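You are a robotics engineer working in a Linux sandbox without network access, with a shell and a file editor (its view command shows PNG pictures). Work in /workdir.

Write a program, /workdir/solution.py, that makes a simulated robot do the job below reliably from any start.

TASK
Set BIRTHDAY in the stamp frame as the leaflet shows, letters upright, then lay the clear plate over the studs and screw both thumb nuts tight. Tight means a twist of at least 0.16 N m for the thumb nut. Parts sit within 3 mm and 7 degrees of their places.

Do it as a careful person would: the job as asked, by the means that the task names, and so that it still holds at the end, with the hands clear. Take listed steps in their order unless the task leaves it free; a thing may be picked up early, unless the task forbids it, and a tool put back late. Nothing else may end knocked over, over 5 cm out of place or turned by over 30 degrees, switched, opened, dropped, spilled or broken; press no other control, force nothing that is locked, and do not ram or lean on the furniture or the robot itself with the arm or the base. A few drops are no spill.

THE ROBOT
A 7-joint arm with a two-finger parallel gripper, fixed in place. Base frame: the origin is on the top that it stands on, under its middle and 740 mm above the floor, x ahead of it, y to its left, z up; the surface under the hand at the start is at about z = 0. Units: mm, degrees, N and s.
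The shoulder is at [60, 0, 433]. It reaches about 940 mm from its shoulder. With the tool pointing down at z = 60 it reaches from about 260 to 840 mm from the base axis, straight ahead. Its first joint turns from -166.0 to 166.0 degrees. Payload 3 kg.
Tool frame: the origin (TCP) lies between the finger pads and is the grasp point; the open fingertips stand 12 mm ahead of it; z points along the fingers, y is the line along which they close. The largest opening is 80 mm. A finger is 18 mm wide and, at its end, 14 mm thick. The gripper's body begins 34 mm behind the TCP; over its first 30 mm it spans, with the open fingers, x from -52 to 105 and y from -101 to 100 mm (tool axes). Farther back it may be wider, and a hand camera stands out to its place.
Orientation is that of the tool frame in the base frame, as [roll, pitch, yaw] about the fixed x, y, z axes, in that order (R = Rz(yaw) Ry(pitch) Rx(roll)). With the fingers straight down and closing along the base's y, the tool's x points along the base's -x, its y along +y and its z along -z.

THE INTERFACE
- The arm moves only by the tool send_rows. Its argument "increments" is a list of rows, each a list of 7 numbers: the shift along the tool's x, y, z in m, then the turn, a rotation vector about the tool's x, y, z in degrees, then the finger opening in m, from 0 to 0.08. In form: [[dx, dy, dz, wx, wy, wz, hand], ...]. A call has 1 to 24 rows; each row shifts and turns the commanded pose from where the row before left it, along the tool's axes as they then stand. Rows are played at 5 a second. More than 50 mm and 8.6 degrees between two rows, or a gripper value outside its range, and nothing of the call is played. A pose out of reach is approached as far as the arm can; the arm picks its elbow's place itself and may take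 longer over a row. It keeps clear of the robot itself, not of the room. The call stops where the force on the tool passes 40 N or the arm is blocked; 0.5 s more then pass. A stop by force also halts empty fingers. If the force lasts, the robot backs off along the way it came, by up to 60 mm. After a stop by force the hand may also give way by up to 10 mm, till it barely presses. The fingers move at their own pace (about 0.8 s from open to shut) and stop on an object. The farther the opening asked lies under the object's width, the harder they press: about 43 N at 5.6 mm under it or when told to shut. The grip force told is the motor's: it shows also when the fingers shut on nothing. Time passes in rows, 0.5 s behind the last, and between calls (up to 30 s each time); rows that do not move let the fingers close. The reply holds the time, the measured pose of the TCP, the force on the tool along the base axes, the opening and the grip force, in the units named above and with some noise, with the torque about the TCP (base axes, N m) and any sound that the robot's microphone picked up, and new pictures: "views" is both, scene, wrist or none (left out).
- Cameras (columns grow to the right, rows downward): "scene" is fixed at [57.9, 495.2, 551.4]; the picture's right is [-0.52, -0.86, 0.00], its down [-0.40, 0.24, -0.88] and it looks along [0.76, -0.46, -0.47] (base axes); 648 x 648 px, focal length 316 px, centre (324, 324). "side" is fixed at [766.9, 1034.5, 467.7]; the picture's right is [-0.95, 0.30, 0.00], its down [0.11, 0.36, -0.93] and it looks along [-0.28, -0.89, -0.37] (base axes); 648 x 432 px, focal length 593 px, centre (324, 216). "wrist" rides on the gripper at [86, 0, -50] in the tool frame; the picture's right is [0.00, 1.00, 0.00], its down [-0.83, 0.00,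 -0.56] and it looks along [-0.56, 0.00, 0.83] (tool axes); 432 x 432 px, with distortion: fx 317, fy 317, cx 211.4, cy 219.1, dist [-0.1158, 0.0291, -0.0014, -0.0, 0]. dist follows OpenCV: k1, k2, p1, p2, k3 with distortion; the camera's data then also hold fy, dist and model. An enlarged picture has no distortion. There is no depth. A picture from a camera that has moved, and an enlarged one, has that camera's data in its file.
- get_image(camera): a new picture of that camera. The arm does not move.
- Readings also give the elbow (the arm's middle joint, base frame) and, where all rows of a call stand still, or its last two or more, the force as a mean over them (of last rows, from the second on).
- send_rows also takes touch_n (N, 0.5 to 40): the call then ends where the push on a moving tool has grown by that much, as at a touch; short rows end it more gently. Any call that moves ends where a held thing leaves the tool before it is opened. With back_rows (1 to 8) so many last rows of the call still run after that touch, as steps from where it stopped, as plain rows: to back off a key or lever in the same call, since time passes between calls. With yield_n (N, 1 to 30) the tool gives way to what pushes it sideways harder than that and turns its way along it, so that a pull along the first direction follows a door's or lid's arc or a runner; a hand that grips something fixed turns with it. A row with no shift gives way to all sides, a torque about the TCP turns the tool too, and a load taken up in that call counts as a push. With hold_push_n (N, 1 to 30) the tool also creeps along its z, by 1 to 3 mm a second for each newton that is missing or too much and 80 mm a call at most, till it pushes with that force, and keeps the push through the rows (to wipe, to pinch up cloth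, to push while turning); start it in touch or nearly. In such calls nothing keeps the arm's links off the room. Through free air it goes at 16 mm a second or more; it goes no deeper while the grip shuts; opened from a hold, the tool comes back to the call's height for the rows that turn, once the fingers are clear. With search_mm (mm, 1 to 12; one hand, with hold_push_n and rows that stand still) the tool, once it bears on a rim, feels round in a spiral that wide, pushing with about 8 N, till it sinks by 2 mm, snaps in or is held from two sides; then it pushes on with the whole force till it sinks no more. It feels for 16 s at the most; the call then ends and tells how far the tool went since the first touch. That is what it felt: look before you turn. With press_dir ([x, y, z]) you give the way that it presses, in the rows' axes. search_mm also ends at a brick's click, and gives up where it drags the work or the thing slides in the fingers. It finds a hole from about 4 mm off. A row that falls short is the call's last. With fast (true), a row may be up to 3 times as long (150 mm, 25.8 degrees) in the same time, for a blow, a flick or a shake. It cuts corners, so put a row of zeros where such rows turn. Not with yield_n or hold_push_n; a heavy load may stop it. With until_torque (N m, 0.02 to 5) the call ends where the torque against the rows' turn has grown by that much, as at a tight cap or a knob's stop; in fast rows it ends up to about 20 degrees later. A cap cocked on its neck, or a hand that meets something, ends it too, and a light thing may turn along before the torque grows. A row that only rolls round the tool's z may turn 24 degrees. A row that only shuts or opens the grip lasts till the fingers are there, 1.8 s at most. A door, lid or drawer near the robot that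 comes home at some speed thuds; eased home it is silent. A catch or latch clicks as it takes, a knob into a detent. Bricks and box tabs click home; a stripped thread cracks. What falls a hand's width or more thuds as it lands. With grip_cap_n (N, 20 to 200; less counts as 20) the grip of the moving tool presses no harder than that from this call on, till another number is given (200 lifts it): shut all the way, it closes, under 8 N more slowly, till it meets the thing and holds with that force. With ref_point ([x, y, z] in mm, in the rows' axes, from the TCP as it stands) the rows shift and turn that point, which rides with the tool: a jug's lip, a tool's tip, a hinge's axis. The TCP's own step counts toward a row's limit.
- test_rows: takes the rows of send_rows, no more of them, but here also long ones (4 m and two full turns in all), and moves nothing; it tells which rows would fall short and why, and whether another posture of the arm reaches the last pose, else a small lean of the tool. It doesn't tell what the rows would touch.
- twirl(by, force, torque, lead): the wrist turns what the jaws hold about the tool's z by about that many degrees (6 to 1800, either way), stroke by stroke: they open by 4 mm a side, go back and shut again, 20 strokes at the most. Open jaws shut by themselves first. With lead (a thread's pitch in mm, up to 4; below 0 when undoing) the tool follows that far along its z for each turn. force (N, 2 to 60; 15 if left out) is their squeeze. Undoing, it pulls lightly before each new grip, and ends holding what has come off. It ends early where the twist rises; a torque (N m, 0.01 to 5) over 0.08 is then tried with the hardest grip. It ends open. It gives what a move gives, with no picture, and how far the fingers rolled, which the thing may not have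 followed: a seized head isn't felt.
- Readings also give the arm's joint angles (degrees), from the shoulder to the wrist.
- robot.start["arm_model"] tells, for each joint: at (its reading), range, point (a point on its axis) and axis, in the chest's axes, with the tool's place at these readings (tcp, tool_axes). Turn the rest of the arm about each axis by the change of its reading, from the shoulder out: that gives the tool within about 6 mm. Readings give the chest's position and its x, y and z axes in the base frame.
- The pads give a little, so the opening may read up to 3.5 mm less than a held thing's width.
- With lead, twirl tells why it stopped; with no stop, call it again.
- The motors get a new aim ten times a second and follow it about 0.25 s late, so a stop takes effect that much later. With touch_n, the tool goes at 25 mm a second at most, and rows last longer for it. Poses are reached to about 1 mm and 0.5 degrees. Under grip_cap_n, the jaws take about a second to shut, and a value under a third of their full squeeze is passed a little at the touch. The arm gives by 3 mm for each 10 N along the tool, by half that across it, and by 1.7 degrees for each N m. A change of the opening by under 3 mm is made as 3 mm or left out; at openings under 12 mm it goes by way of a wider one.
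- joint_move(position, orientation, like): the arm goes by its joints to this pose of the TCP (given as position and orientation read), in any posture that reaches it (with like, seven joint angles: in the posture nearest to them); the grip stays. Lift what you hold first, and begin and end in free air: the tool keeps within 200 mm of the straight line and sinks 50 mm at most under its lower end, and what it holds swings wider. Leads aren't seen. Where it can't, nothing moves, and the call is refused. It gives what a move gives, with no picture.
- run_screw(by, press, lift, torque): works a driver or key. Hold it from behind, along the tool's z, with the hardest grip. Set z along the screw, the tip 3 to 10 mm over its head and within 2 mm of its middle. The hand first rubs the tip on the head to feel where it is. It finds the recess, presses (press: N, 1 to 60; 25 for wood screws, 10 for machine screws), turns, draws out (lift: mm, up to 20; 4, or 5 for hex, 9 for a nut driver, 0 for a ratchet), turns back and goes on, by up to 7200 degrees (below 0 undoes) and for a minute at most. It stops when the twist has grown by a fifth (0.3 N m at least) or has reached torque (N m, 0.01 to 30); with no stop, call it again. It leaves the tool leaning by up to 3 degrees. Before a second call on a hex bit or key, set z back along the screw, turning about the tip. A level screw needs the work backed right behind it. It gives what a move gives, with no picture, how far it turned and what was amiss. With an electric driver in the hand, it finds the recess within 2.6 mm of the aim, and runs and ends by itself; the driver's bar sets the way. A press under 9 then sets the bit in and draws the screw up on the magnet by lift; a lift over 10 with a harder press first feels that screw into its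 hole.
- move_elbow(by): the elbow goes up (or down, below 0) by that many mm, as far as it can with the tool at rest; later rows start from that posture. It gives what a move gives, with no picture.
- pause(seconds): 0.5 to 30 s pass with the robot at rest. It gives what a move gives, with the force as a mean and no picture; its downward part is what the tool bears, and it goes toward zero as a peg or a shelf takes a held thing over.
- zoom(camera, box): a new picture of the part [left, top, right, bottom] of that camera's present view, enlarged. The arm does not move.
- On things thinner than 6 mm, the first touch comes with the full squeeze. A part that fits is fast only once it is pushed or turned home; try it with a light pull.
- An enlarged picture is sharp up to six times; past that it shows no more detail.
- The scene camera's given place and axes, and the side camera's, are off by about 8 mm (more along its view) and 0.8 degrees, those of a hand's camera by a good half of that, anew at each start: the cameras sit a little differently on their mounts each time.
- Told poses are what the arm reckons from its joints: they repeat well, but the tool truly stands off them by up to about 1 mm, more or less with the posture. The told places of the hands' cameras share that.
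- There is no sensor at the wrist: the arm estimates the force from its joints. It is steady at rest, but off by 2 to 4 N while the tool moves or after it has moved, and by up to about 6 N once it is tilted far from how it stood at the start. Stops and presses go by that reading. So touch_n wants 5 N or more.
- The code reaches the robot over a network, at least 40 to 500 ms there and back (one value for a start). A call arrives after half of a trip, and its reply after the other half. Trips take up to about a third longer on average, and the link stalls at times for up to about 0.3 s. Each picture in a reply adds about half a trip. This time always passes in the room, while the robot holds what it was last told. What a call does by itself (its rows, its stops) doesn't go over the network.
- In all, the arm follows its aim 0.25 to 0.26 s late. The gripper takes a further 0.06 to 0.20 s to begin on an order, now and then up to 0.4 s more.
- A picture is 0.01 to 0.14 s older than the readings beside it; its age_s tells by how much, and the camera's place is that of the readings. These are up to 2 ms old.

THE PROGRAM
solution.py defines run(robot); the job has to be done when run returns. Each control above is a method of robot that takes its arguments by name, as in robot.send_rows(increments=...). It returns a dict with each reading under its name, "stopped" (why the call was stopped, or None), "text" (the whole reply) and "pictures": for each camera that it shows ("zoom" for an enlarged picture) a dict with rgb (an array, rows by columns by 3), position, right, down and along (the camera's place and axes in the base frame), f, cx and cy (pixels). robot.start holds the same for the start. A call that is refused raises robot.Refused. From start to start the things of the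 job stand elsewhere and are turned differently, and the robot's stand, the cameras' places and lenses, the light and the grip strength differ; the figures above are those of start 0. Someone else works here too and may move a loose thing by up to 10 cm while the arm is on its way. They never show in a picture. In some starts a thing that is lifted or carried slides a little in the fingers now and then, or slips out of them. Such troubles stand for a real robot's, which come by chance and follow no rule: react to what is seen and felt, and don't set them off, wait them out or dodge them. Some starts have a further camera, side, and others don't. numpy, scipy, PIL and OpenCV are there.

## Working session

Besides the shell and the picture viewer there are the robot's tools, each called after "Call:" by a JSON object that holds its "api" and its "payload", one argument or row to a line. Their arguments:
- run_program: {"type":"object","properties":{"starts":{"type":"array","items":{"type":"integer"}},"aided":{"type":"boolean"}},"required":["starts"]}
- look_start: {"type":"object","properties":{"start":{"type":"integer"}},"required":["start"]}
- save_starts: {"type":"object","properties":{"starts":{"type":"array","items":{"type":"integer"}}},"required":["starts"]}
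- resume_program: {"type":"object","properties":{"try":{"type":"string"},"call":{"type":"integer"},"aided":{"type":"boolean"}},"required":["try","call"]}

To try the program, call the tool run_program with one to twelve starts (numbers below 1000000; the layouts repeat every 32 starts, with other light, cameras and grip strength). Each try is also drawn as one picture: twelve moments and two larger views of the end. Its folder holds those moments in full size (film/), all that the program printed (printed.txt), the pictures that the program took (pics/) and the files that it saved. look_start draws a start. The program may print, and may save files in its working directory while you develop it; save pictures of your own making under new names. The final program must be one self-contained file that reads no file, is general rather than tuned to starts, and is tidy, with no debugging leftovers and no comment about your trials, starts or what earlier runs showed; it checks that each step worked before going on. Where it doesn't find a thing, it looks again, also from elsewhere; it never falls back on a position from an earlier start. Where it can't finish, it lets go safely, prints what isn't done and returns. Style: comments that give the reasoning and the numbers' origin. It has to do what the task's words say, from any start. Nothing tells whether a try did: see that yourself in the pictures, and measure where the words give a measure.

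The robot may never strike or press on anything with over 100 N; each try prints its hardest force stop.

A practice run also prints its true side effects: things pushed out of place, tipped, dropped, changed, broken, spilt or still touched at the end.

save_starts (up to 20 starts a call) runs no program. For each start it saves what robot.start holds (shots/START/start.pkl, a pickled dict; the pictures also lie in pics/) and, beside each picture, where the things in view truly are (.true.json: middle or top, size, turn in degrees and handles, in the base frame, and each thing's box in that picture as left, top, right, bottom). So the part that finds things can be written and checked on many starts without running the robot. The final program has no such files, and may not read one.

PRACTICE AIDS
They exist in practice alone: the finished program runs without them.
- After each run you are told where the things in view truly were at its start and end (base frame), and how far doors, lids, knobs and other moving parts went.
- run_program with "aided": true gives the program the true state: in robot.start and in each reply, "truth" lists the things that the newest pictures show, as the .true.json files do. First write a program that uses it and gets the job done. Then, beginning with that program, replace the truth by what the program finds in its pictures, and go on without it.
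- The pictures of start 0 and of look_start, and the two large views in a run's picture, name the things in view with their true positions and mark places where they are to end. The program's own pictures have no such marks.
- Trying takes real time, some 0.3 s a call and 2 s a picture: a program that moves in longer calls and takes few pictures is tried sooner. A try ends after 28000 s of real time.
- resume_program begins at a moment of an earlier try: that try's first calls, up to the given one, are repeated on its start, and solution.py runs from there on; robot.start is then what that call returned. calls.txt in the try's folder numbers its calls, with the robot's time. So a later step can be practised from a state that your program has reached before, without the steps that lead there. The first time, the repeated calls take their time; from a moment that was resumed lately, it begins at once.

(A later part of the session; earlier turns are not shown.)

```bash
cd /workdir && ls && wc -l src/*.py
```

```text
__pycache__
build.sh
dv.py
fit1.py
fit2.py
he0.npy
lg.sh
lib.py
mont.py
pics
runs
shots
solution.py
src
start0
tab.py
tab.txt
truth.py
   259 src/a_base.py
   288 src/b_arm.py
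   167 src/c_frame.py
   287 src/d_parts.py
    48 src/dev.py
   170 src/e_room.py
   181 src/f_kinds.py
    69 src/g_start.py
   226 src/h_bench.py
   129 src/i_plan.py
   143 src/j_handle.py
   253 src/k_steps.py
     9 src/x_p1.py
    10 src/x_s2.py
    34 src/x_survey.py
     8 src/x_t.py
  2281 total
```

```bash
cd /workdir && cat src/a_base.py src/b_arm.py
```

```text
"""Sets BIRTHDAY in the stamp frame, lays the clear plate over the studs and tightens both nuts."""
import collections
import functools
import itertools

import cv2
import numpy as np
from scipy.ndimage import map_coordinates
from scipy.optimize import least_squares
from scipy.spatial.transform import Rotation

# Lengths are in mm and angles in degrees. A pose is a 4 x 4 matrix.

# ---------------------------------------------------------------- the kit
# Sizes are measured on the parts. The frame's axes: x along the row from socket 1 to 8, y away
# from the printed numbers, origin in the middle of its top face.
FRAME_SIZE = (210.0, 44.0, 16.5)
FRAME_TOP = 28.5                    # above the table, when it sits in its holder
HOLDER_RIM = 22.0
SOCKET_SIZE = (13.0, 17.0)
SOCKET_X = (np.arange(8) - 3.5) * 17.0
STUD_X = 86.5
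COLLAR_TOP, STUD_TOP = 12.2, 26.7   # above the frame's top

UP = np.array([0.0, 0.0, 1.0])
# Sets of motions that a fit may change: shifts along x, y, z are 0 to 2, turns about them 3 to 5.
ALL, LEVEL, UPRIGHT = [0, 1, 2, 3, 4, 5], [0, 1, 5], [0, 1, 2, 5]


class Trouble(Exception):
    """A step didn't work; the message tells what was seen or felt."""


# ---------------------------------------------------------------- poses
def pose(at=(0, 0, 0), turn=None):
    T = np.eye(4)
    T[:3, 3] = at
    if turn is not None:
        T[:3, :3] = turn
    return T


def rotvec(vector):
    return cv2.Rodrigues(np.radians(np.array(vector, float)))[0]


def rot(axis, angle):
    return rotvec(np.eye(3)['xyz'.index(axis)] * angle)


def turn_between(A, B):
    """The rotation vector from A to B, in A's axes."""
    return Rotation.from_matrix(A[:3, :3].T @ B[:3, :3]).as_rotvec(degrees=True)


def flat(x, y, z, yaw):
    return pose((x, y, z), rot('z', yaw))


def yaw_of(T):
    return np.degrees(np.arctan2(T[1, 0], T[0, 0]))


def shifted(T, by):
    return pose(T[:3, 3] + by, T[:3, :3])


def at_height(T, z):
    return pose((*T[:2, 3], z), T[:3, :3])


def tilt_of(T):
    """The angle between a pose's z and the vertical, up or down."""
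    return np.degrees(np.arccos(min(abs(T[2, 2]), 1.0)))


def apply(T, points):
    return np.asarray(points, float) @ T[:3, :3].T + T[:3, 3]


inv = np.linalg.inv
norm = np.linalg.norm


def unit(v):
    return v / np.maximum(norm(v, axis=-1, keepdims=True), 1e-9)


def wrap(angle, low=-180.0):
    return (angle - low) % 360.0 + low


def corners(low, high):
    return np.array(list(itertools.product(*zip(low, high))), float)


# ---------------------------------------------------------------- pictures
class View:
    """A picture and its camera. `mount` corrects the camera's told pose, in its own axes."""

    def __init__(self, picture, mount=None):
        self.rgb = np.ascontiguousarray(picture['rgb'])
        axes = np.column_stack([picture[k] for k in ('right', 'down', 'along')])
        self.told = pose(picture['position'], Rotation.from_matrix(axes).as_matrix())
        self.T = self.told if mount is None else self.told @ mount
        self.f = picture['f']
        # The told centre counts from a pixel's corner; arrays count from its middle.
        self.centre = np.array([picture['cx'], picture['cy']]) - 0.5
        self.k1, self.k2 = picture.get('dist', (0, 0))[:2]
        self.size = np.array(self.rgb.shape[1::-1])
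        self.hidden = np.zeros(self.rgb.shape[:2], np.uint8)   # where the fingers are
        self.gain = np.ones(3)                                 # takes out the colour cast

    @property
    def eye(self):
        return self.T[:3, 3]

    def colours(self):
        """The picture without its colour cast and grain."""
        return cv2.GaussianBlur((self.rgb * self.gain).astype(np.float32), (0, 0), 0.8) + 1

    def project(self, points, T=None):
        T = self.T if T is None else T
        q = (np.asarray(points, float) - T[:3, 3]) @ T[:3, :3]
        xy = q[..., :2] / np.maximum(q[..., 2:], 1.0)
        if self.k1:
            r2 = np.minimum((xy ** 2).sum(-1, keepdims=True), 2.0)
            xy = xy * (1 + self.k1 * r2 + self.k2 * r2 ** 2)
        return xy * self.f + self.centre

    def rays(self, pixels):
        seen = xy = (np.asarray(pixels, float) - self.centre) / self.f
        for _ in range(8 if self.k1 else 0):
            r2 = (xy ** 2).sum(-1, keepdims=True)
            xy = seen / (1 + self.k1 * r2 + self.k2 * r2 ** 2)
        return np.concatenate([xy, np.ones_like(xy[..., :1])], -1) @ self.T[:3, :3].T

    def on_level(self, pixels, z):
        ray = self.rays(pixels)
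        return self.eye + ray * (z - self.eye[2]) / np.minimum(ray[..., 2:], -1e-3)

    def scale(self, point):
        """Pixels per mm at that point."""
        return self.f / max((point - self.eye) @ self.T[:3, 2], 1.0)

    def shows(self, pixels, border=2):
        inside = ((pixels >= border) & (pixels <= self.size - 1 - border)).all(-1)
        at = np.clip(np.round(pixels), 0, self.size - 1).astype(int)
        return inside & (self.hidden[at[..., 1], at[..., 0]] == 0)

    def box_round(self, points, margin, T=None):
        """The square to enlarge for these points and `margin` mm round them, or None."""
        T = self.T if T is None else T
        points = np.atleast_2d(points)
        pixels = self.project(points, T)
        spare = margin * self.f / max(np.mean((points - T[:3, 3]) @ T[:3, 2]), 30)
        low, high = (np.clip(p, 0, self.size) for p in (pixels.min(0) - spare, pixels.max(0) + spare))
        if (high - low).min() < 8:
            return None
        # An enlargement is sharp up to six times.
        half = np.clip((high - low).max(), self.size.max() / 6, self.size.min()) / 2
        middle = np.clip((low + high) / 2, half, self.size - half)
        return [int(round(v)) for v in (*(middle - half), *(middle + half))]

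    def outline(self, points):
        """Mask of the convex body with these corners."""
        mask = np.zeros_like(self.hidden)
        pixels = np.clip(self.project(points), -5000, 5000)
        cv2.fillConvexPoly(mask, cv2.convexHull(np.round(pixels * 8).astype(np.int32)), 1, shift=3)
        return mask

    def flatten(self, T, half, step, image=None):
        """The plane z = 0 of T as a map, rows along its y and columns along its x, with the
        mask of what the picture shows of it."""
        image = self.rgb if image is None else image
        x, y = (np.arange(-round(h / step), round(h / step) + 1) * step for h in half)
        grid = np.stack(np.broadcast_arrays(x[None, :], y[:, None], 0.0), -1)
        pixels = self.project(apply(T, grid)).astype(np.float32)
        blur = 0.4 * step * self.scale(T[:3, 3])
        if 0.6 < blur < 6:
            image = cv2.GaussianBlur(image, (0, 0), blur)
        return (cv2.remap(image, pixels, None, cv2.INTER_LINEAR, borderMode=cv2.BORDER_REPLICATE),
                self.shows(pixels, 0))


def edge_offsets(view, image, points, tangents, outward, reach, signed):
    """Looks across model edges, `reach` mm either way, for the sharpest step in `image`.

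    With `signed`, only steps that get brighter going outward count. Returns which points found
    one, where it lies, the pixel normals and the slopes as a share of the brightness there."""
    at = view.project(points)
    along = unit(view.project(points + 0.1 * tangents) - at)
    normal = along[:, ::-1] * (1, -1)
    normal *= np.where(((view.project(points + 0.1 * outward) - at) * normal).sum(1) < 0, -1, 1)[:, None]
    span = max(2.5, reach * view.scale(points.mean(0)))
    steps = np.arange(-np.ceil(span * 2) - 2, np.ceil(span * 2) + 3) / 2
    line = at[:, None] + steps[None, :, None] * normal[:, None]
    # Five parallel lines are averaged against the grain of the picture.
    wide = (line[None] + np.arange(-2, 3)[:, None, None, None] * along[None, :, None]).astype(np.float32)
    values = np.mean([cv2.remap(image, w, None, cv2.INTER_LINEAR, borderMode=cv2.BORDER_REPLICATE)
                      for w in wide], 0).reshape(len(at), len(steps), -1)
    slope = np.gradient(cv2.GaussianBlur(values, (7, 1), 1.4).reshape(values.shape), axis=1) * 2
    slope = slope[..., 0] if signed else norm(slope, axis=2)
    # Of two like steps the nearer one wins.
    best = (slope * (1 - 0.4 * (steps / steps[-1]) ** 2))[:, 2:-2].argmax(1) + 2
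    rows = np.arange(len(at))
    for _ in range(2):
        best = np.clip(best + np.sign(slope[rows, best + 1] - slope[rows, best - 1]).astype(int)
                       * (np.maximum(slope[rows, best + 1], slope[rows, best - 1]) > slope[rows, best]),
                       1, len(steps) - 2)
    before, peak, after = (slope[rows, best + k] for k in (-1, 0, 1))
    shift = steps[best] + np.clip(0.25 * (after - before) / np.maximum(2 * peak - before - after, 1e-6), -0.5, 0.5)
    found = at + shift[:, None] * normal
    ok = (peak >= np.maximum(before, after)) & (peak > 0) & view.shows(at, 4) & view.shows(found, 4)
    return ok, found, normal, peak / (values[rows, best].mean(1) + 12)


def placed_edges(T, edges):
    return apply(T, edges[:, 0]), edges[:, 1] @ T[:3, :3].T, edges[:, 2] @ T[:3, :3].T


def moved(T, x):
    """The pose after a shift x[:3] and a turn x[3:], both along its own axes."""
    return T @ pose(x[:3], rotvec(x[3:]))


def fit_edges(view, image, T, edges, free, reaches, signed=False, faint=0.015):
    """Moves a model until its edges lie on steps in the picture.

    `edges` holds rows of point, tangent and outward normal; `free` lists which of the six motions
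    of moved() may change. Returns the pose and the share of the shown edges that were met."""
    met = 0.0
    for reach in reaches:
        points, tangents, outward = placed_edges(T, edges)
        ok, found, normal, strength = edge_offsets(view, image, points, tangents, outward, reach, signed)
        ok &= strength > faint
        if ok.sum() < 12:
            return T, 0.0
        scale = view.scale(points[ok].mean(0))

        def misses(values):
            x = np.zeros(6)
            x[free] = values
            miss = ((view.project(apply(moved(T, x), edges[ok, 0])) - found[ok]) * normal[ok]).sum(1)
            # The faint pull towards the guess settles motions that the edges leave open.
            return np.r_[miss / scale, 0.01 * values]

        fit = least_squares(misses, np.zeros(len(free)), loss='cauchy', f_scale=0.3 * reach, max_nfev=12)
        x = np.zeros(6)
        x[free] = fit.x
        T = moved(T, x)
        near = abs(fit.fun[:ok.sum()]) < max(0.35, 1 / scale)
        met = near.sum() / view.shows(view.project(points), 4).sum()
    return T, met


def red_image(view):
    """The red channel, in which wood is brightest against holes, ink and the black holder."""
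    return view.rgb[..., 0].astype(np.float32)


# ---------------------------------------------------------------- the arm
SHOULDER = np.array([60.0, 0.0, 433.0])
ARM_SPAN = (232.0, 712.0)   # shoulder to wrist: 223 folded and 719 stretched, less a reserve
UPPER_ARM, FOREARM = 326.6, 392.8
WRIST_BACK, WRIST_ASIDE = 207.0, 88.0   # the wrist's place from the TCP, by the arm model
ROLL_RANGE = (-200.0, 110.0)            # the last joint's range, less 9 degrees a side
CAMERA = np.array([86.0, 0.0, -50.0])   # in the tool's axes
DOWN = np.diag([-1.0, 1.0, -1.0])       # fingers down, camera towards the base's -x


def azimuth(point):
    return np.degrees(np.arctan2(point[1] - SHOULDER[1], point[0] - SHOULDER[0]))


def radius(point):
    return norm(point[:2] - SHOULDER[:2])


def polar(r, angle, z):
    return np.array([*(SHOULDER[:2] + r * rot('z', angle)[:2, 0]), z])


def within(point, near, far):
    """The point, moved towards or away from the first joint's axis into that ring."""
    return polar(np.clip(radius(point), near, far), azimuth(point), point[2])


def hand(yaw, pitch=0.0):
    """The tool's axes: the camera looks towards `yaw`; `pitch` swings the fingers to its side."""
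    return rot('z', yaw) @ DOWN @ rot('y', pitch)


def lean_and_roll(T):
    """Splits the tool's axes into a lean from the vertical and about the last joint's angle."""
    axis = np.cross(-UP, T[:3, 2])
    lean = unit(axis) * np.degrees(np.arctan2(norm(axis), -T[2, 2]))
    yaw = yaw_of(rotvec(-lean) @ T[:3, :3] @ DOWN)
    # The gap in the joint's range lies round 135 degrees.
    return lean, wrap(azimuth(T[:3, 3]) - yaw, -225.0)


def wrist_of(T):
    """Where the wrist is when it stands aside towards the shoulder, as in a long reach."""
    axis = T[:3, 2]
    back = T[:3, 3] - WRIST_BACK * axis
    # Close to the base the offset still points at the first joint's axis, not up.
    aim = np.array([*SHOULDER[:2], back[2] + 0.25 * (SHOULDER[2] - back[2])]) - back
    return back + WRIST_ASIDE * unit(aim - (aim @ axis) * axis)


def nominal_joints(T):
    """About the joint angles for this pose with the elbow at its top."""
    wrist = wrist_of(T)
    span = np.clip(norm(wrist - SHOULDER), 100, 719)

    def corner(a, b, opposite):
        return np.degrees(np.arccos((a * a + b * b - opposite * opposite) / (2 * a * b)))

    # The elbow stands 82.5 mm aside, so the links' lines are 14.6 and 12.1 degrees off their axes.
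    shoulder = np.degrees(np.arctan2(radius(wrist), wrist[2] - SHOULDER[2])) - corner(UPPER_ARM, span, FOREARM) - 14.6
    elbow = 206.7 - corner(UPPER_ARM, FOREARM, span)
    outward = np.degrees(np.arctan2(T[:3, 2] @ rot('z', azimuth(wrist))[:, 0], -T[2, 2]))
    return [azimuth(wrist), shoulder, 0.0, elbow, 0.0, 180 + outward - shoulder - elbow, lean_and_roll(T)[1]]


def reserve(T):
    """How many mm the arm is from being fully stretched or folded. A degree to the stop of the
    wrist's bend (-35 degrees, less a reserve) counts as 3 mm."""
    span = norm(wrist_of(T) - SHOULDER)
    return min(ARM_SPAN[1] - span, span - ARM_SPAN[0], 3 * (nominal_joints(T)[5] + 28) if span < 450 else 99)


def in_reach(T):
    return reserve(T) >= 0 and ROLL_RANGE[0] < lean_and_roll(T)[1] < ROLL_RANGE[1]


def line(A, B, step, angle=6.0):
    """Poses on the straight way from A to B, at most `step` mm and `angle` degrees apart."""
    turn, way = turn_between(A, B), B[:3, 3] - A[:3, 3]
    n = int(max(1, np.ceil(norm(way) / step), np.ceil(norm(turn) / angle)))
    return [pose(A[:3, 3] + way * k / n, A[:3, :3] @ rotvec(turn * k / n)) for k in range(1, n + 1)]


def reachable(T, spare=0.0):
    """The pose, moved along the radius as little as it takes to bring it within reach."""
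    for _ in range(40):
        if reserve(T) >= spare:
            break
        at = T[:3, 3]
        T = pose(polar(radius(at) + (-6 if radius(at) > 500 else 6), azimuth(at), at[2]), T[:3, :3])
    return T


def sweep(A, B):
    """Poses from A to B: on the straight line, but round the base, within reach, and with the
    last joint kept off the gap in its range."""
    def coordinates(T):
        lean, roll = lean_and_roll(T)
        return np.array([*T[:3, 3], roll, *(rot('z', -azimuth(T[:3, 3])) @ lean)])

    a, b = coordinates(A), coordinates(B)
    length = norm((b - a)[:2])
    t = np.linspace(0, 1, 101)
    c = a + (b - a) * t[:, None]
    # The hand is 100 mm wide a side, and the stand reaches 80 mm beyond the first joint's axis.
    least = np.minimum(300, np.minimum(radius(a) + 0.6 * length * t, radius(b) + 0.6 * length * (1 - t)))
    angle = np.array([azimuth(p) for p in c])
    at = np.array([polar(max(radius(p), r), q, p[2]) for p, r, q in zip(c, least, angle)])
    if abs(angle[-1] - angle[0]) > 120:
        angle = np.linspace(angle[0], angle[-1], len(t))
        at = np.array([polar(radius(p), q, p[2]) for p, q in zip(at, angle)])
    # A row may hold 50 mm and 8.6 degrees.
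    turn = abs(np.diff(angle - c[:, 3])) + norm(np.diff(c[:, 4:], axis=0), axis=1) \
        + abs(np.diff(angle)) * np.radians(norm(c[1:, 4:], axis=1))
    cost = np.r_[0, np.cumsum(np.maximum(norm(np.diff(at, axis=0), axis=1) / 44, turn / 8) + 1e-6)]
    # Start and end are eased; the middle is then 1.2 times as fast as the mean.
    n = int(np.ceil(1.2 * cost[-1]))
    k = np.arange(1, n) / n
    table = np.column_stack([at, angle, c[:, 3:]])
    poses = []
    for done in cost[-1] * (k - 0.2 * np.sin(2 * np.pi * k) / (2 * np.pi)):
        row = [np.interp(done, cost, column) for column in table.T]
        poses.append(reachable(pose(row[:3], rotvec(rot('z', row[3]) @ row[5:]) @ hand(row[3] - row[4]))))
    return poses + [B]


def finger_corners(gap, side, grow=0.0):
    """One finger as two convex bodies in the tool's axes: its tip, and the shank that spreads."""
    y = gap / 2
    tip = corners((-9 - grow, y - grow, -7), (9 + grow, y + 14 + grow, 12 + grow))
    shank = np.vstack([corners((-9 - grow, y + 5 - grow, -5), (9 + grow, y + 14 + grow, -5)),
                       corners((-11 - grow, y + 8 - grow, -37), (11 + grow, y + 26 + grow, -22))])
    return [body * (1, side, 1) for body in (tip, shank)]


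class Arm:
    """Sends rows, keeps track of the commanded pose, and takes the hand camera's pictures."""

    def __init__(self, robot):
        self.robot = robot
        self.mount = np.eye(4)
        self.gain = np.ones(3)
        self.opening = 80.0
        self.note(robot.start)
        self.aim = self.T
        self.blank = View(robot.start['pictures']['wrist'])
        self.camera = pose(CAMERA, (inv(self.T) @ self.blank.told)[:3, :3])     # as told, in the tool's axes

    def note(self, reply):
        self.reply = reply
        self.T = pose(reply['position'], Rotation.from_euler('xyz', reply['orientation'], degrees=True).as_matrix())
        self.gap = reply['finger_gap']
        self.stop = reply['stopped']
        self.settled = False

    def rows(self, poses):
        """The rows to these poses, and the pose they end at. The robot rounds a row to 0.1 mm and
        0.01 degrees, so each row makes up for the rounding of those before it."""
        rows, last = [], self.aim
        for T in poses:
            shift, turn = np.round((inv(last) @ T)[:3, 3], 1), np.round(turn_between(last, T), 2)
            rows.append([float(v) for v in (*shift / 1000, *turn, self.opening / 1000)])
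            last = moved(last, np.r_[shift, turn])
        return rows, last

    def play(self, poses, opening=None, **options):
        """Goes through the poses. Returns False where the robot stopped on the way."""
        if opening is not None:
            self.opening = float(np.clip(opening, 0, 80))
        poses = [T for A, B in zip([self.aim] + poses, poses) for T in line(A, B, 49.0, 8.5)]
        calls = int(np.ceil(len(poses) / 24))
        for part in np.array_split(np.arange(len(poses)), calls):
            rows, self.aim = self.rows([poses[i] for i in part])
            self.note(self.robot.send_rows(increments=rows, **options))
            if not self.stop and any(key.startswith('out of reach') for key in self.reply):
                self.stop = 'a pose was out of reach'
            if self.stop:
                self.aim = self.T
                return False
        return True

    def straight(self, T, step=20.0, rest=0, **options):
        return self.play(line(self.aim, T, step) + [T] * rest, **options)

    def follow(self, poses, opening=None):
        """A long way through free air."""
        for part in np.array_split(np.arange(len(poses)), int(np.ceil(len(poses) / 24))):
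            if not self.play([poses[i] for i in part], opening):
                return False
            self.straighten()
        return True

    def swing(self, T, rest=1):
        return self.follow(sweep(self.aim, T) + [T] * rest)

    def rise(self, by, **options):
        return self.straight(shifted(self.aim, by * UP), 15, **options)

    def trim(self, T, tolerance=0.2):
        """Goes to the pose and takes out the millimetre or so that the joints' friction leaves."""
        if not self.straight(T, 10, 1):
            return False
        for _ in range(3):
            miss = T[:3, 3] - self.T[:3, 3]
            if norm(miss) < tolerance and norm(turn_between(T, self.T)) < 2 * tolerance:
                break
            if norm(miss) > 4:
                self.stop = 'it stays %.0f mm off its aim' % norm(miss)
                self.aim = self.T
                return False
            aim = pose(self.aim[:3, 3] + 0.8 * miss, self.aim[:3, :3] @ rotvec(0.8 * turn_between(self.T, T)))
            if not self.play([aim, aim]):
                return False
        return True

    def feel_down(self, depth, touch=7.0, slow=()):
        """Goes down till the hand or its load touches. Between the two depths `slow` it creeps,
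        since a stop takes effect 0.25 s late. Returns how far it went."""
        start, done, poses = self.T[2, 3], 0.0, []
        while done < depth:
            done = min(depth, done + (1.2 if slow and slow[0] - 3 < done < slow[1] else 4.0))
            poses.append(shifted(self.aim, -done * UP))
        self.play(poses, touch_n=touch)
        return start - self.T[2, 3]

    def straighten(self):
        """Turns of the hand drag the elbow sideways, till joints end at their stops."""
        if abs(self.reply['joint angles'][2]) > 38:
            self.note(self.robot.move_elbow(by=80))
        if abs(self.reply['joint angles'][2]) > 90 and self.aim[2, 3] > 150:
            angles = Rotation.from_matrix(self.aim[:3, :3]).as_euler('xyz', degrees=True)
            try:
                self.note(self.robot.joint_move(position=self.aim[:3, 3].tolist(), orientation=angles.tolist(),
                                                like=[float(q) for q in nominal_joints(self.aim)]))
            except self.robot.Refused:
                pass    # the present posture serves, too

    def grip(self, opening, **options):
        return self.play([self.aim], opening, **options)

    def settle(self):
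        if not self.settled:
            self.note(self.robot.pause(seconds=0.5))
            self.settled = True

    def seen(self, picture):
        """A picture's told place and the tool's differ by about 1 mm. The hand is steered by the
        tool's, so the camera's is reckoned from that."""
        view = View(picture)
        view.told[:3, 3] = self.T[:3, 3] + view.told[:3, :3] @ self.camera[:3, :3].T @ self.camera[:3, 3]
        view.T = view.told @ self.mount
        view.gain = self.gain
        for side in (-1, 1):
            for body in finger_corners(self.gap, side, 0.7 if self.calibrated else 5.0):
                view.hidden |= view.outline(apply(self.T, body))
        return view

    @property
    def calibrated(self):
        return not np.array_equal(self.mount, np.eye(4))

    def picture(self):
        self.settle()
        return self.seen(self.robot.get_image(camera='wrist')['pictures']['wrist'])

    def zoom(self, points, margin):
        """An enlarged picture of these points and `margin` mm round them, or None."""
        self.settle()
        box = self.blank.box_round(points, margin, self.T @ self.camera @ self.mount)
        return box and self.seen(self.robot.zoom(camera='wrist', box=box)['pictures']['zoom'])


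def looking_at(point, axes, distance, slant):
    """The tool pose from which the camera sees the point `slant` degrees off the fingers' way."""
    return pose(point - axes @ (CAMERA + distance * rot('y', -slant)[:, 2]), axes)


def vantage(point, roll, distance, slant, low=90.0):
    """A pose to look at the point from, leaning only as far as the reach asks for."""
    angle = azimuth(point)
    for lean in (0, 10, 20, 30) if radius(point) > 500 else (0, -10, -20):
        T = looking_at(point, rotvec(rot('z', angle)[:, 1] * -lean) @ hand(angle - roll), distance, slant)
        T[2, 3] = max(T[2, 3], low)
        if reserve(T) >= 25:
            break
    return reachable(T, 25)
```

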